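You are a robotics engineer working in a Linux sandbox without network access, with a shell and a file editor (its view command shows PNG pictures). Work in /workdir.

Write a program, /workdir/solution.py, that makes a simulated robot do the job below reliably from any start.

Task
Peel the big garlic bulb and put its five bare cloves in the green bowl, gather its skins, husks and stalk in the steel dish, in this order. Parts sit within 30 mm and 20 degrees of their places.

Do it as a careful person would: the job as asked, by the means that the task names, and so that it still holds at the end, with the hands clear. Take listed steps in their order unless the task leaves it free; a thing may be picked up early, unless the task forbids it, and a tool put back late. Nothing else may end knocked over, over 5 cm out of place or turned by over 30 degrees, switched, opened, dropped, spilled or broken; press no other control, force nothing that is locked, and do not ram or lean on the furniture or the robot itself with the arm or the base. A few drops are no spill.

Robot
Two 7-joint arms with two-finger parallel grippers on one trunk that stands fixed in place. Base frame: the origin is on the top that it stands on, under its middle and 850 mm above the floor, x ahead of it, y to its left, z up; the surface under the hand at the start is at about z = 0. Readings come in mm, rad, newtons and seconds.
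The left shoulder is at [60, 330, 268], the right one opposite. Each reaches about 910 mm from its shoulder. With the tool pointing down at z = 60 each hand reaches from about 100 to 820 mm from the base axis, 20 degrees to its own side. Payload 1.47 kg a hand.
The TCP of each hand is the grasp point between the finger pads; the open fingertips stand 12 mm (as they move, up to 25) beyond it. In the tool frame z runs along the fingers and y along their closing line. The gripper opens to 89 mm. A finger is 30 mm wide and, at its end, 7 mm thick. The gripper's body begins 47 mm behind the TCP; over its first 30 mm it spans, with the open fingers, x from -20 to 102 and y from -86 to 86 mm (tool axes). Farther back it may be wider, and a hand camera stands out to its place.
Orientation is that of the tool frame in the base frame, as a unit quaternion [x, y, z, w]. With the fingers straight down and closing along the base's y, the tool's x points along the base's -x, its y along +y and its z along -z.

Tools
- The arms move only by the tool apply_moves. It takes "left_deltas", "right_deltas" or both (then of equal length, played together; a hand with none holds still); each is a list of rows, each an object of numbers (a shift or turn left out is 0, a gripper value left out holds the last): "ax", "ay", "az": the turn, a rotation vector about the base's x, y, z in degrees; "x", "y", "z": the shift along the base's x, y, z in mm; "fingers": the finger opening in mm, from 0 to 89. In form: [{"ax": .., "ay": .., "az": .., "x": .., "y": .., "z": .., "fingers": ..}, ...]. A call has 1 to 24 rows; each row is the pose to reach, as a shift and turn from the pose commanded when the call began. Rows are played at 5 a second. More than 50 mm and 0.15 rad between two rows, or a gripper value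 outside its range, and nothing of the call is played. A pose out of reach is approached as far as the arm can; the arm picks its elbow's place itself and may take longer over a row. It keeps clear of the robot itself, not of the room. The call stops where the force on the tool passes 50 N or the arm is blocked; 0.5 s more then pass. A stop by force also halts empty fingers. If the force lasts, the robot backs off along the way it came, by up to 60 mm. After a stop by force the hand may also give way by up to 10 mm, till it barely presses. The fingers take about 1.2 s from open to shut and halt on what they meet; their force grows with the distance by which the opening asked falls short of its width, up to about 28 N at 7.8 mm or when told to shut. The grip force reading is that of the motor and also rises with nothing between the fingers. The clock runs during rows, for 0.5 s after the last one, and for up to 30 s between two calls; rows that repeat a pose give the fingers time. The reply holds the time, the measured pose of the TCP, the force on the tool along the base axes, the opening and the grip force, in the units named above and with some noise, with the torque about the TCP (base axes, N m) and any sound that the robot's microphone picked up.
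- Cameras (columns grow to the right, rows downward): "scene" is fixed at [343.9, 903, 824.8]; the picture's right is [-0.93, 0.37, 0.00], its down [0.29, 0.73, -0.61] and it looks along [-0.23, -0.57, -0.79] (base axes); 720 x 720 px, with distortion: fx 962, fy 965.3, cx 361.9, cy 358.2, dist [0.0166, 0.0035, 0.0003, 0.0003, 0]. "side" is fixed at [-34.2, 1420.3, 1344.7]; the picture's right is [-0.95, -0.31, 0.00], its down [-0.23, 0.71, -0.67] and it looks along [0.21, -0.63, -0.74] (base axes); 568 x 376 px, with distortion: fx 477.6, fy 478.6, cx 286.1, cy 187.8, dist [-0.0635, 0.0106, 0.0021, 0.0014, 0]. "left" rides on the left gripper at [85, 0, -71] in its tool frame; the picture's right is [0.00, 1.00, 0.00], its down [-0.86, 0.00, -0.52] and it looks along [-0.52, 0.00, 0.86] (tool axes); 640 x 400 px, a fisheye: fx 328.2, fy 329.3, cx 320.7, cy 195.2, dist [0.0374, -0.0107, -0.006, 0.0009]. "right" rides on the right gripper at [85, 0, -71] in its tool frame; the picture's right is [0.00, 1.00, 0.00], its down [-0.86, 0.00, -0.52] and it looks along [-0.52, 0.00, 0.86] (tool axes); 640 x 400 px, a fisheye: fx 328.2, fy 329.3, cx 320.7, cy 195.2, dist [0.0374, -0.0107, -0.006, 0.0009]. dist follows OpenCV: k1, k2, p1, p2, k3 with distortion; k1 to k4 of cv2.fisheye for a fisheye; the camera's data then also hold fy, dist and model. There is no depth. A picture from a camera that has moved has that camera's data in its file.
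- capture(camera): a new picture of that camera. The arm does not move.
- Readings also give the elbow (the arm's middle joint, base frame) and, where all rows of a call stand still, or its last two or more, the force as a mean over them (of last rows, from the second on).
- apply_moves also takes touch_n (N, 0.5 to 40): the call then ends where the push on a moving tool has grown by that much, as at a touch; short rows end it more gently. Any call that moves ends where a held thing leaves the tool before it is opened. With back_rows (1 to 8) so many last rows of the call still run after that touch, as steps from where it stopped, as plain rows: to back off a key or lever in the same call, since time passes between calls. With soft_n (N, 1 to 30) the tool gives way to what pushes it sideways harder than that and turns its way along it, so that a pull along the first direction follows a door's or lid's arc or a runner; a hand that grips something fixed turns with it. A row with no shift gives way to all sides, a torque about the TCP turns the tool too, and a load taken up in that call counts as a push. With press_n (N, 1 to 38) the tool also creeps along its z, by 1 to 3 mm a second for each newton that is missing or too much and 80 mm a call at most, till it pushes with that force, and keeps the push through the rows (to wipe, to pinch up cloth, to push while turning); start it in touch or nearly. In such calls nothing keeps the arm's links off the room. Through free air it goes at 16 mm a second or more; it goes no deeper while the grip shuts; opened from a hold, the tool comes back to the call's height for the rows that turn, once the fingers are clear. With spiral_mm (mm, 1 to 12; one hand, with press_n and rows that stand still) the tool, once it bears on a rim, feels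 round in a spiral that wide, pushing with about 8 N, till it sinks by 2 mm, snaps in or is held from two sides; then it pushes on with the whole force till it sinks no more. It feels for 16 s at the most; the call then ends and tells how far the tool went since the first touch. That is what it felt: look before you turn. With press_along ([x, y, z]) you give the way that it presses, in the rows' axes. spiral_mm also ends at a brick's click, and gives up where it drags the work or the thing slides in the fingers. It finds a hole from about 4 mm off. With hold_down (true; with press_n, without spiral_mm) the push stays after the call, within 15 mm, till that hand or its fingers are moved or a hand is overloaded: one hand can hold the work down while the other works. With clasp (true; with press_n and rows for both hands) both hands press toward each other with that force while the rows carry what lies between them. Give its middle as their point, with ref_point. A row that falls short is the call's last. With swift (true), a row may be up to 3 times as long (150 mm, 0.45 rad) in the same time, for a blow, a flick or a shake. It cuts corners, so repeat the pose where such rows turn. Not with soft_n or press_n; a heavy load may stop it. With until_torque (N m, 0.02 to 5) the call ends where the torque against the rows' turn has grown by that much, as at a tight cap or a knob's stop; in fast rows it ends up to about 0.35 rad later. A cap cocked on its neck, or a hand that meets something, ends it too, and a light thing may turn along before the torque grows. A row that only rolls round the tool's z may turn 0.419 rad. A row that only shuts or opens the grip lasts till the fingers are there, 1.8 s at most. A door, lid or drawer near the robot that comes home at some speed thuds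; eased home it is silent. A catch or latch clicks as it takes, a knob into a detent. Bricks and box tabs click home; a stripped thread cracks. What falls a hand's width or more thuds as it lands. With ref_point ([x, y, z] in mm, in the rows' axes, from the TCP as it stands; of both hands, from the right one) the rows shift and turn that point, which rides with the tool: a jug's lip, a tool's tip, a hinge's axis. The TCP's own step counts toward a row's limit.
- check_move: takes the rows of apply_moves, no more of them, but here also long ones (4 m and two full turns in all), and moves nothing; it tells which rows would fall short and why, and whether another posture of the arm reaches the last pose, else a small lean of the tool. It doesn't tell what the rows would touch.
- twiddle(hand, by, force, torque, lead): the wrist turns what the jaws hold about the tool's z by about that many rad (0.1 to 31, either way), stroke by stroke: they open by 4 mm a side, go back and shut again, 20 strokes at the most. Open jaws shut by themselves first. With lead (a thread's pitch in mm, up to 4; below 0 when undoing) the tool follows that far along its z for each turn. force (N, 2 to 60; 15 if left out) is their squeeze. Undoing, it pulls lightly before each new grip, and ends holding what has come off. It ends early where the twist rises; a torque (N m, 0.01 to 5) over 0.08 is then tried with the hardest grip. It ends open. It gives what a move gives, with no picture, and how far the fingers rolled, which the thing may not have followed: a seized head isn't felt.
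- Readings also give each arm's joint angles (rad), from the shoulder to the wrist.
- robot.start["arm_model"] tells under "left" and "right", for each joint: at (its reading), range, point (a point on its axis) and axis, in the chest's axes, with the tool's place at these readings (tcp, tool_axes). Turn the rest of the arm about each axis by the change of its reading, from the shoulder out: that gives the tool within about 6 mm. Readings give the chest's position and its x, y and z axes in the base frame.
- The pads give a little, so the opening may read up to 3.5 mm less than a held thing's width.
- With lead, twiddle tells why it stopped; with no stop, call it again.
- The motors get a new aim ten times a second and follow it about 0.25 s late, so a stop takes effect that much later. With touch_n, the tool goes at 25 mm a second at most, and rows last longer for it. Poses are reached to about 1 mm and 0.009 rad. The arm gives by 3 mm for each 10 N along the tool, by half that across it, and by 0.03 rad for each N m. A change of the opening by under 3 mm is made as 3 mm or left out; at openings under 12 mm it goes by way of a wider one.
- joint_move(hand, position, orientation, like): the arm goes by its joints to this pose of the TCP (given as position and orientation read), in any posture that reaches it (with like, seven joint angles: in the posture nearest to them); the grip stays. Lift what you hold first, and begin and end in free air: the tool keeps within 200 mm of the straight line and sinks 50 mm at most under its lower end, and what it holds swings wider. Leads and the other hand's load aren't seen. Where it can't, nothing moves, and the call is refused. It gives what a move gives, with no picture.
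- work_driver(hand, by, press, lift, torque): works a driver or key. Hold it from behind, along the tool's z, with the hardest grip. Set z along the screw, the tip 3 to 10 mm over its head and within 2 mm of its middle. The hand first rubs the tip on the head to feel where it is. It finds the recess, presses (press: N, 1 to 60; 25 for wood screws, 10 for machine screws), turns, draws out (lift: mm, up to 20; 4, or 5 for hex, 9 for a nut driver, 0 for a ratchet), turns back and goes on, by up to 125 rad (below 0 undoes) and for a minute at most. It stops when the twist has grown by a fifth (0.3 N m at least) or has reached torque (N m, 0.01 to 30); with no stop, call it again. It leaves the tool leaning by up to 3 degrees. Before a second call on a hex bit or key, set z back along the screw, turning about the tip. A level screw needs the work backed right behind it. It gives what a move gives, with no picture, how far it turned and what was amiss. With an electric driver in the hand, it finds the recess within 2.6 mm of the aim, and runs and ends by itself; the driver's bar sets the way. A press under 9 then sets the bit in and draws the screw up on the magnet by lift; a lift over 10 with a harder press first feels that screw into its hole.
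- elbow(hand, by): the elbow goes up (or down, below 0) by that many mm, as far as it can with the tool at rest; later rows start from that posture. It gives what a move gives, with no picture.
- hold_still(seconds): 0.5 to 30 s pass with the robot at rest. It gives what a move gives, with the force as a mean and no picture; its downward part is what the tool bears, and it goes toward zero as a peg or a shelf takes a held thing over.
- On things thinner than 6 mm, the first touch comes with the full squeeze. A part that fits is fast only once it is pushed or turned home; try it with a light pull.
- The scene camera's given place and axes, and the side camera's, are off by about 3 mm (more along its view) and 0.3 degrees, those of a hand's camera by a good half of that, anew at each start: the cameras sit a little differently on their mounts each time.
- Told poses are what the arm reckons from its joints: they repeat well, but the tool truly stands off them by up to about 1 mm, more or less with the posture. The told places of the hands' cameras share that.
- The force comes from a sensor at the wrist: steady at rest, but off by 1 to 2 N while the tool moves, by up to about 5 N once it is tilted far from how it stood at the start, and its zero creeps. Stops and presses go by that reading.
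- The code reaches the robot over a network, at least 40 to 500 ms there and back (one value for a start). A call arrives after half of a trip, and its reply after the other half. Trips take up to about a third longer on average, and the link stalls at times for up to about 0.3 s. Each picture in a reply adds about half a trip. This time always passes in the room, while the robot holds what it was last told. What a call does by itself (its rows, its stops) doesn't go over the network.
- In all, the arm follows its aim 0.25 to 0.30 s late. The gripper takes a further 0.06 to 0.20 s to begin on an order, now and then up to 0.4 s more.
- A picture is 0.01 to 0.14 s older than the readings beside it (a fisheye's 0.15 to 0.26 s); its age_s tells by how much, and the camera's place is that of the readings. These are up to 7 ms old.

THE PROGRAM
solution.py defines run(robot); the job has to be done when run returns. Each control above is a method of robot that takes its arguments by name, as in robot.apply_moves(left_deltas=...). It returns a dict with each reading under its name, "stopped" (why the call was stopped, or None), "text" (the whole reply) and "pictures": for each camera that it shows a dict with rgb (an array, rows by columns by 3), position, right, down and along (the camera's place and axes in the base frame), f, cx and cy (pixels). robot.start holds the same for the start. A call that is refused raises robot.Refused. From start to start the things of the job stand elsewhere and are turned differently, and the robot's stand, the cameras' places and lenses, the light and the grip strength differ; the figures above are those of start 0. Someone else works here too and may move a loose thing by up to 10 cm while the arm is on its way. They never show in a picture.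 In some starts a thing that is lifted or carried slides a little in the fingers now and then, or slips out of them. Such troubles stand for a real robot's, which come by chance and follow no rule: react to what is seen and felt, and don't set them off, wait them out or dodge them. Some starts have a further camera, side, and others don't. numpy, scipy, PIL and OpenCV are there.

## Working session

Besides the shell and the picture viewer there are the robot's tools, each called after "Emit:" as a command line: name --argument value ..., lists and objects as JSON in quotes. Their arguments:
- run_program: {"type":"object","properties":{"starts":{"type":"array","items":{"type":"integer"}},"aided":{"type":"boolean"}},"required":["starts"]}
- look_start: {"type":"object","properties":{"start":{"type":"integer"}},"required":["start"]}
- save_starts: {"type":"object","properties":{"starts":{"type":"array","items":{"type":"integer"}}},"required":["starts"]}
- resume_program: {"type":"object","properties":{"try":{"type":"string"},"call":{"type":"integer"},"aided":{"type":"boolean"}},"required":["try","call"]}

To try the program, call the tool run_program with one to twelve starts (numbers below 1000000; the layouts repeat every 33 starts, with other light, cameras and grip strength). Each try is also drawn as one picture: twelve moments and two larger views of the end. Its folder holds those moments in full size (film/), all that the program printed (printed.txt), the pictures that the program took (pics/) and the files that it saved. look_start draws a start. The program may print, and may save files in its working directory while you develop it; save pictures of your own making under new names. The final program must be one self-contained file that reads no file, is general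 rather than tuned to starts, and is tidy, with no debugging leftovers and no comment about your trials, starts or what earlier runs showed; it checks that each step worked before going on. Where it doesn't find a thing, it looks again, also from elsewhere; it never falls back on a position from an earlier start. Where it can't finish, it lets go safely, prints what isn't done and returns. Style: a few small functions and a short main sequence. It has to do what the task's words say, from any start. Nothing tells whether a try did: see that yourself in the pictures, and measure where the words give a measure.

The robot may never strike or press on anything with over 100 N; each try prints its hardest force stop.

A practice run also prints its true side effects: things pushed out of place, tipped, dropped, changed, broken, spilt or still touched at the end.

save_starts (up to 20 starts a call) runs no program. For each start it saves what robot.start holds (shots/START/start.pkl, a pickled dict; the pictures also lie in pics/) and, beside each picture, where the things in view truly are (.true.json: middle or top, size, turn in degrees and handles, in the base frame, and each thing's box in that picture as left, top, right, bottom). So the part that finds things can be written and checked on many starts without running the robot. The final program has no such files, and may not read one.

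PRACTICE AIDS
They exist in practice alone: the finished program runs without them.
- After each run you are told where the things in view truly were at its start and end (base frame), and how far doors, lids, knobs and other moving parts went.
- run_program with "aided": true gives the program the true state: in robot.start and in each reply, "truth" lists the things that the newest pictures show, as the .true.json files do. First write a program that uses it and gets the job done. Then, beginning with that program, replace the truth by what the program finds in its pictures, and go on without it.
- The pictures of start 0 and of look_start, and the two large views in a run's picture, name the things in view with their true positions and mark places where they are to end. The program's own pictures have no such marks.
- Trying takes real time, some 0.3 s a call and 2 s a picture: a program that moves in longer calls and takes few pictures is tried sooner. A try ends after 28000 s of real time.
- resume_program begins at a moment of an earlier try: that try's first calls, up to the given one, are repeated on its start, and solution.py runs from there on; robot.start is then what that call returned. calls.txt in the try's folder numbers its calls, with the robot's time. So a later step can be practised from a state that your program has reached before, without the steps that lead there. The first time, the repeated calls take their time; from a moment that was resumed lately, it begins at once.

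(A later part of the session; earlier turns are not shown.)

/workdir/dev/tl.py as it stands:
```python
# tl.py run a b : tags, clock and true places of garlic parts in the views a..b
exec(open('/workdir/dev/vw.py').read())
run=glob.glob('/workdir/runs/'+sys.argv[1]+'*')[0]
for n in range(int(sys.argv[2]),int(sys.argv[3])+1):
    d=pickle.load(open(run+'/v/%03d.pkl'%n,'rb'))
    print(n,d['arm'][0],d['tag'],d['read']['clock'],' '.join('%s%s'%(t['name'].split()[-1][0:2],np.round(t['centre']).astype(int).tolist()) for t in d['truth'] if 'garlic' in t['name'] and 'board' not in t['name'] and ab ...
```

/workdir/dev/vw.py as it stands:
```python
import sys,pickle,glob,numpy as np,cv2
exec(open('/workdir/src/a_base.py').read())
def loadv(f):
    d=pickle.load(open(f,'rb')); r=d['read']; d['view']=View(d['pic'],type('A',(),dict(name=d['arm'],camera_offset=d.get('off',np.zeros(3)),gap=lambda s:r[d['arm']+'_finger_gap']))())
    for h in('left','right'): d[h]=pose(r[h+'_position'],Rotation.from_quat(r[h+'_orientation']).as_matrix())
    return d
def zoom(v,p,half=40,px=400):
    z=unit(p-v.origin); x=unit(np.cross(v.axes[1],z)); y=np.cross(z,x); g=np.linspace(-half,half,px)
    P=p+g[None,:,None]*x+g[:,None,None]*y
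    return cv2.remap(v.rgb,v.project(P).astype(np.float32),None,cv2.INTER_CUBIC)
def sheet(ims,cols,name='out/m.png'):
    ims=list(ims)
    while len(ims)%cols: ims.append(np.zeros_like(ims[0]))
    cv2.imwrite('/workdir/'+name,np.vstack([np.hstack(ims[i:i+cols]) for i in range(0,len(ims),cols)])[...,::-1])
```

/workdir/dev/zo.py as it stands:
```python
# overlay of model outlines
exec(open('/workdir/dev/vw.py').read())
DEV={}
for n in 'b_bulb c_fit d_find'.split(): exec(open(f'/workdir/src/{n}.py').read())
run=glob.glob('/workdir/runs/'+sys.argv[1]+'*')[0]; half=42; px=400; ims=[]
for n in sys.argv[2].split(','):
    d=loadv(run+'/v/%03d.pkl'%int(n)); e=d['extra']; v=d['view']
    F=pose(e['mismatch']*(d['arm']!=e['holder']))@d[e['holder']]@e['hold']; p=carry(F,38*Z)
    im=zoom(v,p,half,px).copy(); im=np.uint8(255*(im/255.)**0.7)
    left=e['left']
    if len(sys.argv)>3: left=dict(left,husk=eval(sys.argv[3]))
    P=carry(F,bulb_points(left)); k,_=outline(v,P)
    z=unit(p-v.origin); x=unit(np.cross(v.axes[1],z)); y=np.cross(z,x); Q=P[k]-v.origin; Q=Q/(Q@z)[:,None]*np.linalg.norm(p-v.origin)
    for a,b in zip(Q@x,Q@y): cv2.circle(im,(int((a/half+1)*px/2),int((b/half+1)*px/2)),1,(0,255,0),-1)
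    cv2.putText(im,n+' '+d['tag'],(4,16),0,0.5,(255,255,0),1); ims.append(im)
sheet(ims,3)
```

```bash
cd /workdir; cat runs/125_start9930/log.txt | sed -e 's/  */ /g' | cut -c1-190
```

```text
search {'bulb': [210.0, -92.0], 'bowl': [194.0, 134.0], 'dish': [302.0, -308.0]}
foreign [('clove', [416.0, 586.0]), ('clove', [446.0, 644.0])]
bulb [208.4, -93.4] 81.0 true ([209.0, -94.0, 52.0], 84.0)
regrip 73.6 [350.8, 119.9, -8.0] 20.0
 fit [0.7, 0.6, 0.2, -0.2, -0.1, 1.4, 1.4, -1.4, 0.9, -0.2, 1.0, 3.0, -0.8, -0.2, 0.0] 0.35
 fit [-1.3, -0.6, -0.6, -0.6, -0.0, 2.3] 0.29
skin 0 | g18.8<pop> v-0.9 -0.4 0.0 0.8<snap> f0.0 B o AGAIN up s2 h5 c0
 fit [-0.1, 0.1, 0.3, -0.1, -0.3, 0.0] 0.29
skin 0 | g18.8 v0.7 0.2 0.4 0.5 1.8 f0.2 B o<pop> AGAIN <snap> up s2 h5 c0
 fit [0.6, 0.4, -0.9, -0.0, 0.8, -0.3] 0.28
skin 0 | g18.8<pop> v-0.6 -0.2 -0.4 0.3 0.4 2.0<snap> f0.2 B<pop><pop> o AGAIN up s2 h5 c0
 fit [1.4, 0.2, 0.2, 0.3, 0.0, 1.3] 0.26
skin 0 | g18.4 v0.1 0.0 0.0 0.2 -0.1 0.1 -0.1 0.0 -0.0 True up s1 h5 c3
 lay skin [400.0, -480.0] 14.79 True 49.6 200.8
 fit [-0.1, 0.3, 0.7, 1.5, -1.0, -5.7] 0.18
skin 180 | g0.0 v0.1 False up s0 h5 c4
 fit [-0.3, -0.8, 0.8, -1.7, 2.2, 4.7] 0.25
inspect skin [(0, 0.96), (180, 0.83)] []
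 fit [-0.8, 0.8, 3.2, 0.3, 0.7, 0.3] 0.2
husk 162 | g0.0<pop> v0.1 False up s0 h5 c4
 fit [1.4, 2.1, -0.8, -2.6, 1.5, 1.4] 0.19
husk 90 | g0.0<pop> v-0.2 False up s0 h5 c4
 fit [0.3, -1.6, 3.0, -0.0, 2.4, 0.1] 0.19
husk 18 | g0.0<pop> v0.2 False up s0 h5 c3
 fit [-0.5, -0.0, -0.7, 1.4, -0.2, 0.3] 0.14
husk 306 | g8.7<pop> v0.5 0.1 0.2 0.4 0.8 f0.2 B o CLAMP g30.4 [ 0.2 -1. -6.2] o<snap> AGAIN up s0 h5 c4
 fit [-0.7, -1.5, 1.0, -0.3, 3.9, 3.2] 0.15
husk 306 | g8.7<pop> v0.7 -0.3 -0.3 -0.1 0.3 0.3 0.5 0.6 0.3 cream 0.00 purple 0.77 True up s0 h5 c4
 lay husk [400.0, -160.0] 20.0 True 25.8 345.1
 fit [-0.3, 0.4, -4.5, 1.5, -4.7, 2.2] 0.17
husk 234 | g0.0<pop> v-0.1 False up s0 h4 c3
 fit [1.4, -0.4, -0.9, -0.2, -3.8, 3.1] 0.25
inspect husk [(162, 0.8), (90, 0.93), (18, 0.9), (306, 0.04), (234, 0.0)] [162, 90, 18]
 fit [-1.1, 0.8, 2.2, -0.1, 3.0, -1.7] 0.22
husk 162 | g0.0<thud> v-0.3 False up s0 h3 c5
 fit [0.9, 1.0, 0.6, -2.5, 1.2, -0.9] 0.22
 STOP right 417.5 stopped in row 1 (right hand): the held thing left the tool; the commanded pose is now the
husk 90 | g0.0<thud> v-0.0 False up s0 h3 c4
 fit [-0.6, -0.8, -1.9, -0.3, -1.5, -0.2] 0.23
husk 18 | g0.0<thud> v0.3 False up s0 h2 c5
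 fit [-0.2, 0.0, -1.4, 0.6, -0.3, 5.1] 0.36
inspect husk [(162, 0.56), (90, 0.02), (18, 0.0), (306, 0.0), (234, 0.0)] [162]
 fit [0.1, -0.3, 0.9, 2.6, -0.2, -1.2] 0.23
 STOP right 471.2 stopped in row 3 (right hand): the held thing left the tool; the commanded pose is now the
husk 162 | g0.0 v-0.5 False up s0 h1 c5
 fit [0.0, 0.3, -0.7, -2.6, 0.4, 4.3] 0.39
inspect husk [(162, 0.45), (90, 0.12), (18, 0.0), (306, 0.0), (234, 0.0)] [162]
 fit [-0.1, -0.3, 0.4, 2.2, -0.5, -1.2] 0.23
 STOP right 511.9 stopped in row 3 (right hand): the held thing left the tool; the commanded pose is now the
husk 162 | g0.0 v-1.1 False up s0 h1 c5
 fit [0.1, -0.3, -0.6, -2.0, 0.2, 2.6] 0.42
inspect husk [(162, 0.39), (90, 0.14), (18, 0.0), (306, 0.0), (234, 0.0)] [162]
 fit [0.3, 0.0, 0.6, 2.3, -0.2, -0.5] 0.23
 STOP right 551.2 stopped in row 1 (right hand): the held thing left the tool; the commanded pose is now the
husk 162 | g0.0 v0.4 False up s0 h1 c5
 fit [-0.2, -0.1, -0.1, -2.4, 0.5, 3.8] 0.39
inspect husk [(162, 0.27), (90, 0.33), (18, 0.0), (306, 0.0), (234, 0.0)] [90]
GIVEUP a husk doesn't come off 579.0
```

```bash
cd /workdir; python3 dev/tl.py 125_start9930 13 44 | cut -c1-24,25-400 | sed 's/cl\[[^]]*\] //g' | cut -c1-170; python3 dev/zo.py 125_start9930 19,20,21,22,23,24,27,28,29
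```

```text
13 r aim-skin-0 118.3 hu[357,-8,130] hu[367,6,122] hu[357,20,114] hu[335,17,116] hu[335,-5,129] sk[350,-11,125] sk[350,16,109] st[350,13,135]
14 l aim-skin-0 118.3 hu[357,-8,130] hu[367,6,122] hu[357,20,114] hu[335,17,116] hu[335,-5,129] sk[350,-11,125] sk[350,16,109] st[350,13,135]
15 r aim-skin-0 137.3 hu[356,-8,130] hu[366,5,122] hu[358,20,114] hu[336,18,115] hu[334,-4,128] sk[349,-10,124] sk[351,17,109] st[350,13,134]
16 l aim-skin-0 137.3 hu[356,-8,130] hu[366,5,122] hu[358,20,114] hu[336,18,115] hu[334,-4,128] sk[349,-10,124] sk[351,17,109] st[350,13,134]
17 r aim-skin-0 154.9 hu[355,-8,130] hu[366,5,122] hu[358,20,114] hu[336,19,115] hu[334,-3,127] sk[349,-11,123] sk[352,17,109] st[350,13,134]
18 l aim-skin-0 154.9 hu[355,-8,130] hu[366,5,122] hu[358,20,114] hu[336,19,115] hu[334,-3,127] sk[349,-11,123] sk[352,17,109] st[350,13,134]
19 r aim-skin-0 174.3 hu[355,-8,130] hu[366,5,123] hu[359,20,114] hu[337,19,114] hu[334,-3,127] sk[350,-10,123] sk[354,26,14] st[350,14,134]
20 l aim-skin-0 174.3 hu[355,-8,130] hu[366,5,123] hu[359,20,114] hu[337,19,114] hu[334,-3,127] sk[350,-10,123] sk[354,26,14] st[350,14,134]
21 r aim-skin-180 214.4 hu[346,20,114] hu[334,7,121] hu[341,-7,130] hu[363,-8,130] hu[367,14,117] sk[354,26,14] st[350,13,135]
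22 l aim-skin-180 214.4 hu[346,20,114] hu[334,7,121] hu[341,-7,130] hu[363,-8,130] hu[367,14,117] sk[354,26,14] st[350,13,135]
23 r sight 226.6 hu[355,-8,129] hu[366,6,122] hu[357,20,114] hu[335,18,115] hu[334,-4,127] sk[354,26,14] st[349,13,134]
24 l sight 226.6 hu[355,-8,129] hu[366,6,122] hu[357,20,114] hu[335,18,115] hu[334,-4,127] sk[354,26,14] st[349,13,134]
25 r bears-skin-0 230.1 hu[354,-8,129] hu[365,5,122] hu[358,19,114] hu[336,19,114] hu[333,-3,127] sk[354,26,14] st[349,13,134]
26 r bears-skin-180 234.9 hu[345,20,114] hu[334,7,121] hu[341,-7,130] hu[363,-7,130] hu[366,15,117] sk[354,26,14] st[350,13,134]
27 r aim-husk-162 238.4 hu[340,17,115] hu[334,3,124] hu[346,-9,131] hu[367,-4,128] hu[362,18,115] sk[354,26,14] st[350,12,135]
28 l aim-husk-162 238.4 hu[340,17,115] hu[334,3,124] hu[346,-9,131] hu[367,-4,128] hu[362,18,115] sk[354,26,14] st[350,12,135]
29 r aim-husk-90 249.9 hu[333,2,124] hu[348,-8,129] hu[365,-1,128] hu[365,17,115] hu[339,20,113] sk[354,26,14] st[350,13,134]
30 l aim-husk-90 249.9 hu[333,2,123] hu[348,-8,129] hu[365,-1,128] hu[365,17,115] hu[339,20,113] sk[354,26,14] st[350,13,134]
31 r aim-husk-18 260.6 hu[349,-9,130] hu[365,1,127] hu[364,17,118] hu[343,22,113] hu[331,3,124] sk[354,26,14] st[350,13,134]
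32 l aim-husk-18 260.6 hu[349,-9,130] hu[365,1,127] hu[364,17,118] hu[343,22,113] hu[331,3,124] sk[354,26,14] st[350,13,134]
33 r aim-husk-306 271.5 hu[365,1,126] hu[361,17,117] hu[343,21,115] hu[329,5,122] hu[347,-11,131] sk[354,26,14] st[349,13,134]
34 l aim-husk-306 271.5 hu[365,1,126] hu[361,17,117] hu[343,21,115] hu[329,5,122] hu[347,-11,131] sk[354,26,14] st[349,13,134]
35 r aim-husk-306 310.0 hu[362,2,125] hu[359,18,116] hu[341,23,116] hu[327,7,123] hu[344,-10,131] sk[354,26,14] st[347,14,134]
36 l aim-husk-306 310.0 hu[362,2,125] hu[359,18,116] hu[340,23,116] hu[327,7,123] hu[344,-10,131] sk[354,26,14] st[347,14,134]
37 l inside 328.2 hu[361,-1,126] hu[360,16,117] hu[343,23,115] hu[327,10,121] hu[347,-52,151] sk[354,26,14] st[347,14,134]
38 r aim-husk-234 361.6 hu[360,10,111] hu[341,13,109] hu[330,1,118] hu[341,-16,127] hu[398,-155,13] sk[354,26,14] st[348,7,128]
39 l aim-husk-234 361.6 hu[360,10,111] hu[342,13,109] hu[330,1,118] hu[341,-16,127] hu[398,-155,13] sk[354,26,14] st[348,7,128]
40 r sight 374.6 hu[351,-10,123] hu[365,1,117] hu[361,18,109] hu[342,24,106] hu[398,-155,13] sk[354,26,14] st[349,11,126]
41 l sight 374.6 hu[351,-10,123] hu[365,1,117] hu[361,18,109] hu[342,24,106] hu[398,-155,13] sk[354,26,14] st[349,11,126]
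42 r bears-husk-162 379.9 hu[345,14,109] hu[335,1,117] hu[344,-12,127] hu[364,-14,128] hu[398,-155,13] sk[354,26,14] st[351,8,129]
43 r bears-husk-90 383.2 hu[335,2,116] hu[347,-10,123] hu[365,-6,123] hu[373,10,114] hu[398,-155,13] sk[354,26,14] st[352,10,127]
44 r bears-husk-18 386.8 hu[345,-9,123] hu[363,-4,119] hu[365,14,112] hu[350,25,105] hu[398,-155,13] sk[354,26,14] st[350,11,127]
```

View /workdir/out/m.png

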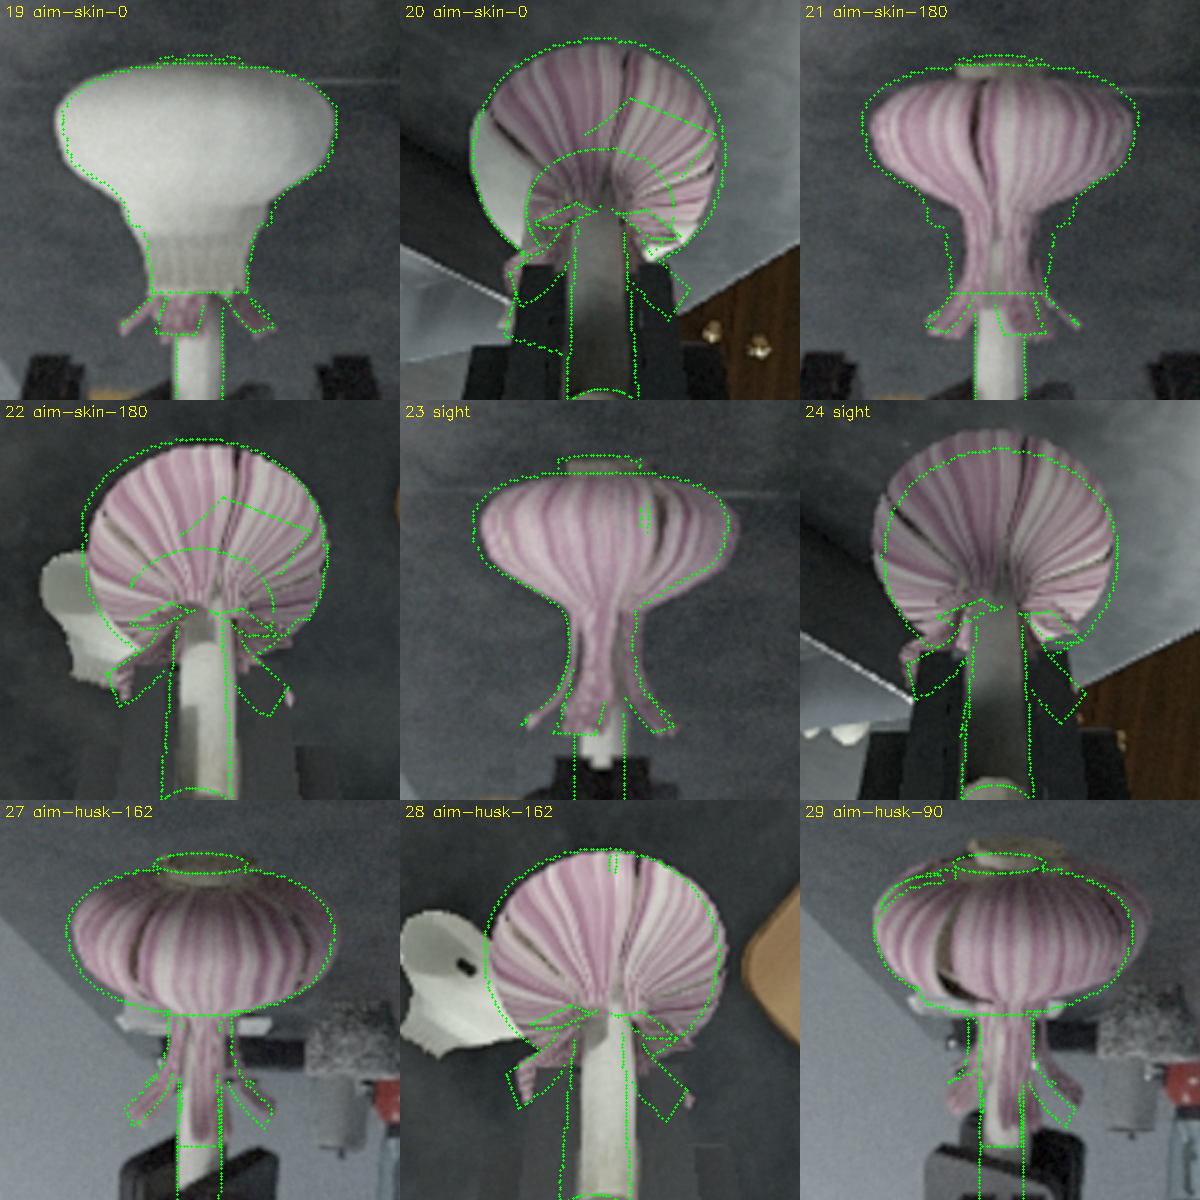

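```bash
cd /workdir; wc -l src/*.py; cat src/f_peel.py
```

```text
   265 src/a_base.py
    32 src/b_bulb.py
    83 src/c_fit.py
   211 src/d_find.py
    53 src/dev.py
   240 src/e_room.py
   369 src/f_peel.py
   190 src/g_main.py
   103 src/j1.py
    65 src/j2.py
    22 src/k1.py
    13 src/poses.py
    16 src/x1.py
    19 src/x2.py
    11 src/x3.py
    29 src/x4.py
    20 src/x5.py
    25 src/x6.py
    16 src/x7.py
    33 src/xq.py
    78 src/xs.py
    48 src/y0.py
    46 src/y1.py
    27 src/y10.py
     5 src/y11.py
    34 src/y12.py
    13 src/y13.py
     8 src/y14.py
    15 src/y15.py
    17 src/y16.py
     7 src/y17.py
    19 src/y18.py
    13 src/y19.py
    11 src/y2.py
    17 src/y3.py
    30 src/y4.py
    24 src/y5.py
    32 src/y6.py
    44 src/y7.py
    34 src/y8.py
    50 src/y9.py
  2387 total
# ---------------------------------------------------------------- peeling

Tab = namedtuple("Tab", "kind radius height slope width opening lay_height")
PINCHES = {"skin": Tab("skin", 25.5, 49, 25, 19, 29, 48), "husk": Tab("husk", 11.3, 59, 0, 9, 15, 30)}


def tab_pose(tab):
    """The fingertips at a tab that stands toward the bulb's x, pointing inward, the camera at the root's side."""
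    z = -(np.cos(np.radians(tab.slope)) * X + np.sin(np.radians(tab.slope)) * Z)
    return pose([tab.radius, 0, tab.height] - z * tip_reach(tab.width), np.column_stack([np.cross(z, Y), -Y, z]))


class Bulb:
    """The bulb in the holder's fingers, and the pieces left on it."""

    def __init__(self, counter, holder, standing):
        self.counter, self.holder, self.puller = counter, holder, counter.other(holder)
        self.hold = np.linalg.inv(holder.measured()) @ standing
        self.mismatch, self.felt = np.zeros(3), np.zeros(3)
        self.aside = (400, 2000 * self.puller.side, 0)
        self.left = {kind: list(angles) for kind, angles in ANGLES.items()}
        self.work = (pose(counter.meeting_place()) @ turn(-30 * holder.side * X) @ pose(-26 * Z)
                     @ turn(-90 * holder.side * Z))

    def frame(self):
        if not self.holder.holds():
            raise GiveUp("the bulb has slipped out of the fingers")
        return self.holder.measured() @ self.hold

    def flank(self, angle):
        """The bulb's frame as the puller meets it, with x toward that side."""
        return pose(self.mismatch + self.felt) @ self.frame() @ turn(angle * Z)

    def tug(self):
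        """The force between the two hands."""
        return (self.puller.read("contact_force") - self.holder.read("contact_force")) / 2

    def stand(self, taker):
        """Stand the bulb on the counter on that arm's side, and loosen the fingers. Returns its pose."""
        hand, lean = self.holder, np.linalg.inv(self.hold)
        self.puller.park()
        spots = self.counter.spots("bulb", hand, (350, 120 * taker.side, 0), lambda spot: taker.distance(spot) < FAR)
        stands = (pose(spot - ROOT * Z) @ turn((hand.bearing(spot) - azimuth(lean[:3, 0])) * Z) @ lean
                  for spot in spots)
        goal = self.counter.clearest((carry(goal, hand_points(20)), goal) for goal in stands if hand.reaches(goal))
        hand.travel(pose(16 * Z) @ goal)
        hand.line(pose(-6 * Z) @ goal, step=3, touch_n=2)
        standing = self.frame()
        log('regrip', hand.readings['clock'], standing[:3, 3], DEV['gap'])  #DEV
        standing[2, 3] = -ROOT
        hand.grip(18)
        return standing

    def regrip(self, height):
        """Take the stalk anew, straight from above and that far up."""
        hand, standing = self.holder, self.stand(self.holder)
        hand.line(downward(carry(standing, height * Z), azimuth(hand.aim[:3, 0])), step=8, rest=1)
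        hand.grip(0)
        self.hold = np.linalg.inv(hand.measured()) @ standing
        self.hold[1, 3] = 0
        hand.shift(60 * Z, step=15)

    def face(self, angle, toward):
        """Roll the bulb till that side of it faces that way."""
        axes = self.holder.aim[:3, :3]
        self.holder.roll(wrap(azimuth(toward @ axes) - azimuth(self.frame()[:3, :3] @ heading(angle) @ axes)))

    def present(self, angle, tab):
        """Hold that side of the bulb before the puller, which stands ready for such a tab."""
        ready = tab_pose(tab) @ pose(-45 * Z)
        posts = {self.holder: downward(self.hold[2, 3] * Z, 90 * self.holder.side), self.puller: ready}
        for arm in sorted(posts, key=lambda arm: arm.aim[2, 3]):
            away = np.linalg.inv(self.work @ posts[arm]) @ arm.aim
            if np.linalg.norm(away[:3, 3]) > (8 if arm is self.holder else 45) or away[2, 2] < 0.88:
                arm.travel(self.work @ posts[arm])
        self.face(angle, self.work[:3, 0])
        self.puller.line(self.flank(angle) @ ready, rest=1)

    def shot(self, arm):
        DEV['extra'] = dict(hold=self.hold, left={k: list(v) for k, v in self.left.items()}, holder=self.holder.name, mismatch=self.mismatch.copy())  #DEV
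        return arm.look(), self.holder.measured()

    def fit(self, shots, doubts):
        """Correct the bulb's pose in the fingers; with more doubts also the cameras' places and the arms' mismatch."""
        def parts(unknowns):
            shift, vector, *offsets = np.r_[unknowns, np.zeros(15 - len(unknowns))].reshape(5, 3)
            return self.hold @ pose(shift) @ turn(vector, 87 * Z), *offsets

        def place(unknowns, shot):
            (view, hand), (hold, own, other, mismatch) = shot, parts(unknowns)
            error = -own @ view.axes if view.arm is self.holder else self.mismatch + mismatch - other @ view.axes
            return pose(error) @ hand @ hold

        unknowns, quality = fit_outlines(shots, bulb_points(self.left), place, np.array(doubts, float))
        log('   fit', unknowns, quality)  #DEV
        self.hold, own, other, mismatch = parts(unknowns)
        self.holder.camera_offset += own
        self.puller.camera_offset += other
        self.mismatch += mismatch
        return quality

    def calibrate(self):
        DEV['tag'] = 'cal'  #DEV
        shots = []
        for angle, roll in ((0, -60), (90, 0), (180, 60), (270, 0)):
            self.present(angle + 20, PINCHES["skin"])
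            self.puller.line(self.puller.aim @ turn(roll * Z))
            shots += [self.shot(arm) for arm in (self.puller, self.holder)[:1 if roll else 2]]
        self.fit(shots, [2, 2, 2, 3, 3, 6] + [2.5] * 6 + [0.7] * 3)

    def sight(self, angle, tab):
        """Present that side, and see how the bulb sits in the fingers now."""
        self.present(angle, tab)
        self.fit([self.shot(arm) for arm in (self.puller, self.holder)], [1.5, 1.5, 1.5, 3, 3, 3])

    def bears(self, kind, angle):
        """Look whether a piece is still on: a skin hides the purple, a husk shows it, a clove stands out in cream."""
        def shows(measure, radius, aside=0):
            self.present(angle + aside, PINCHES["skin"])
            belly = carry(self.flank(angle), np.mgrid[radius - 3:radius + 4, -6:7:2, 20:28].reshape(3, -1).T)
            share = plan([self.shot(self.puller)[0]], belly[None], measure).mean()
            DEV['shares'] = DEV.get('shares', []) + [(angle, round(float(share), 2))]  #DEV
            return share > 0.3

        DEV['tag'] = 'bears-%s-%d' % (kind, angle)  #DEV
        if kind == "clove":
            return all(shows(cream, 18, aside) for aside in (80, -80, -30, 30))
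        return shows(purple, 24) == (kind == "husk")


def take_bulb(counter):
    """Pick the bulb up by its stalk. The hand at the dish's side is to be free for the peel: if only that one
    reaches the bulb, it stands it before the other."""
    holder, level = max(counter.arms, key=lambda arm: arm.distance(counter.place("dish"))), 0
    counter.boards.append(counter.place("bulb"))
    for _ in range(6):
        hand = counter.free_arm(counter.place("bulb"), holder.base)
        hand.grip(36)
        standing = bulb_pose(counter.locate(hand, "bulb"), pose(level * Z) @ counter.poses["bulb"])
        dev_bulb(standing)  #DEV
        if not level:
            counter.boards.append(standing[:3, 3])
        goal = hand.over(carry(standing, 78 * Z))
        hand.travel(pose(35 * Z) @ goal)
        if hand.line(goal, step=5, rest=1, touch_n=4) and hand.grip(0) and 6 < hand.gap() < 14:
            bulb = Bulb(counter, hand, standing)
            if hand.shift(60 * Z, step=15) and hand.holds():
                if hand is holder:
                    return bulb
                counter.poses["bulb"], level = bulb.stand(holder), -ROOT
        hand.grip(36)
    raise GiveUp("the bulb's stalk can't be gripped")


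def follows(bulb, outward, zero):
    """Whether the pinched piece comes along. The pull is kept too weak to break a clove off."""
    for distance in (0.5, 0.35, 0.35, 0.35, 0.35, 0.5, 0.6, 0.8):
        bulb.puller.shift(distance * outward, rest=1)
        DEV['t'] += ' %.1f' % ((zero - bulb.tug()) @ outward)  #DEV
        if (zero - bulb.tug()) @ outward > 0.7:
            return False
    return True


def clamp(bulb, angle):
    """Squeeze a husk's shoulder and the root together: that seats a husk or a clove that is half loose.
    If it pops again as the fingers open, they were too near the tab."""
    hand, ready = bulb.puller, bulb.puller.aim
    hand.grip(46)
    bulb.holder.shift(60 * Z)
    frame = bulb.flank(angle)
    goal = frame @ pose([5.5, 0, 24.5]) @ turn(-68 * Y) @ pose(-tip_reach(31) * Z) @ turn(90 * hand.side * Z)
    hand.line(goal @ pose(-45 * Z))
    for back in (0, 2.5, 3, 3.5):
        hand.line(goal @ pose(-back * Z), step=8, rest=1)
        zero = bulb.tug()  #DEV
        hand.grip(0)
        hand.shift(0 * Z, rest=3)
        DEV['t'] += ' CLAMP g%.1f %s %s' % (hand.gap(), np.round((bulb.tug() - zero) @ frame[:3, :3], 1), heard())  #DEV
        hand.sounds = ""
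        hand.grip(46)
        if "pop" not in hand.sounds:
            break
    hand.line(goal @ pose(-45 * Z), step=15)
    hand.line(ready)
    bulb.holder.shift(-60 * Z)
    DEV['t'] += ' o' + heard()  #DEV


def came_along(bulb, angle, frame):
    """Whether a clove sits in the husk that has been drawn out; the holder's camera looks into it."""
    inside = carry(pose(45 * frame[:3, 0]) @ frame, np.mgrid[12:19, -3:4:2, 19:29].reshape(3, -1).T)
    camera = azimuth(np.linalg.inv(bulb.hold)[:3, 0])
    bulb.face(camera - 115 * np.sign(wrap(camera - angle)), frame[:3, 0])
    DEV['tag'] = 'inside'; DEV['extra'] = inside  #DEV
    view = bulb.holder.look()
    DEV['t'] += ' cream %.2f purple %.2f' % (plan([view], inside[None], cream).mean(), plan([view], inside[None], purple).mean())  #DEV
    return plan([view], inside[None], cream).mean() > 0.06


def put_back(bulb, tab, angle):
    """Set a husk with its clove back on the root."""
    bulb.face(angle, bulb.work[:3, 0])
    hand, frame = bulb.puller, bulb.flank(angle)
    zero = bulb.tug()  #DEV
    for place in ([8, 0, 3], [0, 0, 3], [0, 0, -3], [0, 0, 1]):
        hand.line(frame @ pose(place) @ tab_pose(tab), step=8 if place[0] else 2, rest=1)
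        DEV['t'] += ' %s%s' % (np.round((bulb.tug() - zero) @ frame[:3, :3], 1), heard())  #DEV
    reseat(bulb, tab, angle)


def pinch_off(bulb, tab, frame, aside):
    """Pinch a tab off centre, which jolts its piece loose, and draw that out. False if it hasn't come free;
    if it hasn't even popped, the sideways force has told where the tab truly stands."""
    hand, here = bulb.puller, frame @ pose(aside * Y) @ tab_pose(tab)
    hand.grip(tab.opening)
    hand.line(here, step=8, rest=2)
    zero, hand.sounds = bulb.tug(), ""
    hand.grip(0)
    sideways, popped = (bulb.tug() - zero) @ frame[:3, 1], "pop" in hand.sounds
    DEV['t'] += ' | g%.1f%s v%.1f' % (hand.gap(), heard(), sideways)  #DEV
    if hand.holds() and not follows(bulb, frame[:3, 0], zero):
        DEV['t'] += heard()  #DEV
        hand.line(here)
        if not popped:
            bulb.felt += 0.8 * np.clip(sideways + 0.3 * aside, -1, 1) * frame[:3, 1]
        DEV['t'] += ' f%.1f' % bulb.felt[0]  #DEV
        return False
    hand.line(frame @ pose(45 * X) @ tab_pose(tab), step=15)
    return True


def reseat(bulb, tab, angle):
    """Let go of a piece that has not come free and press it home, so that the next pinch can jolt it again."""
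    hand, frame = bulb.puller, bulb.flank(angle)
    if tab.kind == "skin":
        hand.line(frame @ pose(-3.5 * Z) @ tab_pose(tab), rest=1)
        hand.line(frame @ tab_pose(tab))
    DEV['t'] += ' B' + heard()  #DEV
    hand.grip(tab.opening)
    DEV['t'] += ' o' + heard()  #DEV
    hand.line(frame @ tab_pose(tab) @ pose(-45 * Z), step=15)
    if tab.kind == "husk":
        clamp(bulb, angle)


def lay_down(bulb, tab):
    """Lay a piece that hangs by its tab on the counter, hollow side down."""
    hand, counter, kind = bulb.puller, bulb.counter, tab.kind
    middle = carry(np.linalg.inv(tab_pose(tab)), 35 * Z)
    if not hand.holds():
        counter.note(kind, hand.lost_at)
        return

    def lay(spot, side):
        goal = downward(spot + tab.lay_height * Z, hand.bearing(spot) + side) @ turn(tab.slope * Y)
        return spot, pose((spot - carry(goal, middle)) * (X + Y)) @ goal

    points = hand_points(tab.opening + 8)
    lays = (lay(spot, side) for spot in counter.spots(kind, hand, bulb.aside) for side in (0, 50, -50, 100, -100))
    spot, goal = counter.clearest((carry(goal, points), (spot, goal)) for spot, goal in lays if hand.reaches(goal))
    if hand.side * (spot[1] - bulb.work[1, 3]) < 260:
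        bulb.holder.park()
    hand.travel(pose(16 * Z) @ goal)
    if hand.holds():
        hand.line(pose(-8 * Z) @ goal, step=4, touch_n=1.5)
    log('   lay', kind, spot[:2], DEV['gap'], hand.holds(), hand.aim[2, 3], hand.readings['clock'])  #DEV
    counter.note(kind, spot if hand.holds() else hand.lost_at)
    hand.grip(tab.opening + 8)
    hand.shift(60 * Z)


def pull_off(bulb, kind, angle, retry):
    """Take a skin or a husk off by its tab, and lay it down. A retry pinches deeper."""
    hand, tab = bulb.puller, PINCHES[kind]._replace(radius=PINCHES[kind].radius - 1.5 * min(retry, 2))
    for aside in (1.5, -1.5, 1.5, -1.5):
        DEV['tag'] = 'aim-%s-%d' % (kind, angle); DEV['t'] = ''  #DEV
        bulb.sight(angle, tab)
        frame = bulb.flank(angle)
        if not pinch_off(bulb, tab, frame, aside):
            reseat(bulb, tab, angle)
        elif hand.holds() and kind == "husk" and came_along(bulb, angle, frame):
            put_back(bulb, tab, angle)
        else:
            log(kind, angle, DEV['t'], hand.holds(), heard(), dev_state(bulb))  #DEV
            bulb.left[kind].remove(angle)
            lay_down(bulb, tab)
            return
        log(kind, angle, DEV['t'], 'AGAIN', heard(), dev_state(bulb))  #DEV


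def tip_down(bulb, angle):
    """Tilt the bulb with that clove down, and lower it till the clove meets the counter at a free spot.
    Returns the spot, and the hand's pose high over it."""
    hand, counter = bulb.holder, bulb.counter
    lean, contact = turn(-52 * hand.side * X), 24 * heading(angle) + 19.5 * Z
    lying = lean @ turn((90 * hand.side - angle) * Z)
    lying = pose(-carry(lying, contact)) @ lying
    grasp = lying @ np.linalg.inv(bulb.hold)
    points = np.vstack([carry(grasp, hand_points(30)), carry(lying, bulb_points(bulb.left)[::40])])
    spots = counter.spots("clove", hand, bulb.aside, lambda spot: hand.reaches(pose(spot) @ grasp))
    spot = counter.clearest((points + spot, spot) for spot in spots)
    bulb.puller.park()
    low = pose(spot + grasp[:3, 3]) @ lean @ downward(0 * Z, 0)
    hand.travel(aloft(low))
    # The last joint winds on as the arm sinks. With the camera uppermost it is near its limit, so it is wound first.
    wind = hand.sense * np.degrees(hand.posture(low) - hand.read("joint angles"))[6] * (grasp[2, 0] > 0)
    bulb.face(angle + wind, hand.side * lean[:3, 1])
    above, goal = hand.aim, hand.aim @ turn(-wind * Z)
    hand.line(pose(spot + 8 * Z - carry(goal @ bulb.hold, contact)) @ goal, step=25, rest=1)
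    hand.sounds = ""
    hand.shift(-11.5 * Z, step=2, touch_n=1.5)
    DEV['t'] = '%s %d at %s gap %.0f touch %.1f' % ('clove', angle, spot[:2], DEV['gap'], carry(bulb.frame(), contact)[2])  #DEV
    DEV['t'] += ' off %.0f J%s' % (wrap(azimuth(-Z @ bulb.frame()[:3, :3]) - angle), np.round(hand.read('joint angles')[[2, 5, 6]], 1))  #DEV
    return spot, above


def press_off(bulb, kind, angle, retry):
    """Press a clove on the counter till it snaps off the root, and draw the bulb away. A retry may press harder."""
    hand, (spot, above) = bulb.holder, tip_down(bulb, angle)
    hand.shift(0 * Z, rest=2)
    zero, pushes = hand.read("contact_force")[2], [0]
    while "pop" not in hand.sounds and max(pushes) - 2 < pushes[-1] < 10 + retry and len(pushes) < 7 + retry:
        hand.shift(carry(turn(-25 * hand.side * X), -1.3 * Z), rest=1)
        pushes.append(hand.read("contact_force")[2] - zero)
        DEV['t'] += ' %.1f%s' % (pushes[-1], hand.sounds)  #DEV
    hand.shift(carry(turn(-52 * hand.side * X), [0, -25 * hand.side, -3]), step=4)
    bulb.left[kind].remove(angle)
    bulb.counter.note(kind, spot, angle)
    hand.line(above, step=25)
    log(DEV['t'], heard(), hand.readings['clock'])  #DEV


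def strip(bulb, kind, take_off):
    """Take all pieces of a kind off, and see that they are gone."""
    for retry in range(5):
        for angle in list(bulb.left[kind]):
            take_off(bulb, kind, angle, retry)
        DEV['shares'] = []; DEV['tag'] = 'sight'  #DEV
        bulb.sight(0, PINCHES["skin"])
        bulb.left[kind] = [angle for angle in ANGLES[kind] if bulb.bears(kind, angle)]
        log('inspect', kind, DEV['shares'], bulb.left[kind])  #DEV
        bulb.counter.loose = [piece for piece in bulb.counter.loose if piece.origin not in bulb.left[kind]]
        if not bulb.left[kind]:
            return
    raise GiveUp(f"a {kind} doesn't come off")


def lay_stalk(bulb):
    """Set the root on the counter with the stalk leaning over a free spot, and let it down there."""
    def lay(spot, side):
        way = heading(hand.bearing(spot) + side)
        goal = downward(0 * Z, azimuth(way)) @ turn(45 * Y)
        goal = pose(spot + 44 * way + 6 * Z - carry(goal @ bulb.hold, ROOT * Z)) @ goal
        bed = carry(pose(spot) @ turn(azimuth(way) * Z), block((-60, -16, 0), (60, 16, 1)))
        return np.vstack([carry(goal, hand_points(30)), bed]), (spot, goal)

    hand, counter = bulb.holder, bulb.counter
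    lays = (lay(spot, side) for spot in counter.spots("stalk", hand, bulb.aside) for side in (-90, 90, -50, 50, 0))
    spot, goal = counter.clearest((points, answer) for points, answer in lays if hand.reaches(answer[1]))
    bulb.puller.park()
    hand.travel(pose(8 * Z) @ goal)
    hand.line(pose(-4 * Z) @ goal, step=2, touch_n=1.5)
    log('stalk at', spot[:2], 'gap', DEV['gap'], 'way', azimuth(goal[:3, 2]), 'touch', hand.aim[2, 3] - goal[2, 3])  #DEV
    hand.grip(30)
    counter.note("stalk", spot)
    hand.shift(-50 * hand.aim[:3, 2], step=15)
```

```bash
cd /workdir; cat src/b_bulb.py src/c_fit.py
```

```text
# ---------------------------------------------------------------- the bulb's shape and pose
# Its frame has z along the stalk and a skin's tab toward x; z = 0 is the counter while it stands on its board.

ROOT = 8
ANGLES = {"skin": (0, 180), "husk": (162, 90, 18, 306, 234), "clove": (18, 90, 162, 234, 306)}


def surface(rows, arc=None):
    """Dense points along rows of (radius, height): swept through an arc, or flat with a half width a row."""
    rows = np.array(rows, float)
    run = np.r_[0, np.cumsum(np.linalg.norm(np.diff(rows[:, :2], axis=0), axis=1))]
    points = []
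    for radius, height, *half in interpolate.pchip_interpolate(run, rows, np.arange(0, run[-1], 0.45)):
        if arc:
            angles = np.radians(arc) * np.linspace(-0.5, 0.5, int(np.radians(arc) * radius / 0.45) + 2)
            points += [(radius * np.cos(a), radius * np.sin(a), height) for a in angles]
        else:
            points += [(radius, y, height) for y in np.linspace(-half[0], half[0], int(half[0] / 0.22))]
    return np.array(points)


BODIES = {
    "stalk": surface([(9, 9), (8.8, 12), (4, 12.2), (4.6, 40), (5.3, 70), (5.5, 96)], 360),
    "clove": surface([(8.4, 13.1), (17.8, 14.6), (23, 18.1), (25.3, 21.9), (24, 27), (14.5, 34.3), (4.7, 40)], 70),
    "husk": surface([(8.9, 12.2), (16.6, 12.9), (24.7, 17.1), (26.9, 21.9), (24.8, 29.2), (13.4, 36.4), (7, 41)], 70),
    "skin": surface([(8.9, 10.7), (15.8, 11.3), (24.4, 14.8), (28.8, 20.7), (27.2, 29.2), (16.3, 38.4),
                     (15, 43.5)], 178),
}
TABS = {
    "husk": surface([(7, 41, 4), (6.3, 47.9, 3.9), (7.9, 54.9, 3.9), (12.3, 60.6, 4.3), (16.3, 63.7, 4.2)]),
    "skin": surface([(15, 43.8, 10.8), (20.4, 47.8, 9.7), (30.4, 53.7, 8.3)]),
}


def bulb_points(left):
    """The surface points of the stalk and of the pieces left on it, given as their angles by kind."""
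    parts = [(kind, angle) for kind in left for angle in left[kind] if kind != "clove" or angle not in left["husk"]]
    return np.vstack([BODIES["stalk"]] + [carry(turn(angle * Z), shapes[kind])
                                          for kind, angle in parts for shapes in (BODIES, TABS) if kind in shapes])


def behind_fingers(view, hand, points):
    """Which points the shut fingers of that hand hide."""
    eye, ends = carry(np.linalg.inv(hand), view.origin), carry(np.linalg.inv(hand), points)
    hidden = np.zeros(len(points), bool)
    for box in ([(-16, -13, 0), (16, 13, 26)], [(-16, -20, -60), (16, 20, 15)]):
        cuts = (np.array(box)[:, None] - eye) / (ends - eye + 1e-9)
        hidden |= cuts.min(0).max(1) < np.minimum(cuts.max(0).min(1), 1)
    return hidden


def draw(view, points):
    """A picture of the points, 1.5 pixels a cell: the nearest one's number (or -1) and its distance."""
    cells = np.round(view.project(points) / 1.5).astype(int)
    cells -= cells.min(0) - 3
    distance = np.linalg.norm(points - view.origin, axis=1)
    order = np.argsort(-distance)
    nearest = np.full(cells.max(0)[::-1] + 4, -1)
    nearest[cells[order, 1], cells[order, 0]] = order
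    return nearest, np.where(nearest < 0, distance.max() + 10, distance[nearest]).astype(np.float32)


def outline(view, points):
    """The numbers of the points on an outline, and its outward direction in the picture."""
    nearest, depth = draw(view, points)
    rows, columns = np.nonzero(cv2.dilate(depth, np.uint8([[0, 1, 0], [1, 1, 1], [0, 1, 0]])) - depth > 6)
    near = np.mgrid[-3:4, -3:4].reshape(2, -1)
    beyond = depth[rows[:, None] + near[0], columns[:, None] + near[1]] - depth[rows, columns, None] > 5
    outward = (beyond * np.exp(-(near ** 2).sum(0) / 5)) @ near[::-1].T
    size = np.linalg.norm(outward, axis=1)
    keep = size > 2
    return nearest[rows, columns][keep], outward[keep] / size[keep, None]


def edge_offsets(view, pixels, outward, spread):
    """How far outward of each pixel an edge lies, within about that spread, and how clear it is."""
    steps = np.linspace(-2.5, 2.5, 21) * spread
    at = (pixels[:, None] + steps[:, None] * outward[:, None]).astype(np.float32)
    slopes = [cv2.remap(slope, at, None, cv2.INTER_LINEAR) for slope in view.slopes]
    across = np.linalg.norm(slopes[0] * outward[:, None, :1] + slopes[1] * outward[:, None, 1:], axis=2)
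    weight = across ** 3 * np.exp(-0.5 * (steps / spread) ** 2) + 1e-12
    offset = weight @ steps / weight.sum(1)
    scatter = weight @ steps ** 2 / weight.sum(1) - offset ** 2
    strength = weight.max(1) ** (1 / 3)
    return offset, np.minimum(strength / 0.25, 1) ** 2 / (1 + scatter)


def fit_outlines(shots, points, place, doubts, spreads=(5, 4, 3, 2, 1.5, 1.2)):
    """The unknowns that lay the points' outlines on the pictures' edges, and the share of clear edges.

    A shot is (view, the holding hand's pose or None). place(unknowns, shot) gives the bulb's pose as seen
    there, and doubts tells how far from zero each unknown may be.
    """
    unknowns = np.zeros(len(doubts))
    for spread in spreads:
        marks = []
        for view, hand in shots:
            placed = carry(place(unknowns, (view, hand)), points)
            numbers, outward = outline(view, placed)
            if hand is not None:
                seen = ~behind_fingers(view, hand, placed[numbers])
                numbers, outward = numbers[seen], outward[seen]
            marks.append((points[numbers], outward))
        for _ in range(3):
            slopes, misses, clear = [], [], []
            for shot, (marked, outward) in zip(shots, marks):
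                pixels, *nudged = (shot[0].project(carry(place(unknowns + nudge, shot), marked))
                                   for nudge in np.vstack([0 * doubts, 0.01 * np.eye(len(doubts))]))
                offset, weight = edge_offsets(shot[0], pixels + 0.6 * outward, outward, spread)
                slopes.append((np.sum((nudged - pixels) * outward, axis=2) / 0.01 * weight ** 0.5).T)
                misses.append(offset * weight ** 0.5)
                clear.append(weight * np.exp(-offset ** 2))
            slopes, misses, prior = np.vstack(slopes), np.concatenate(misses), np.diag(10 / doubts ** 2)
            unknowns += np.linalg.solve(slopes.T @ slopes + prior, slopes.T @ misses - prior @ unknowns)
    return unknowns, np.concatenate(clear).mean()
```

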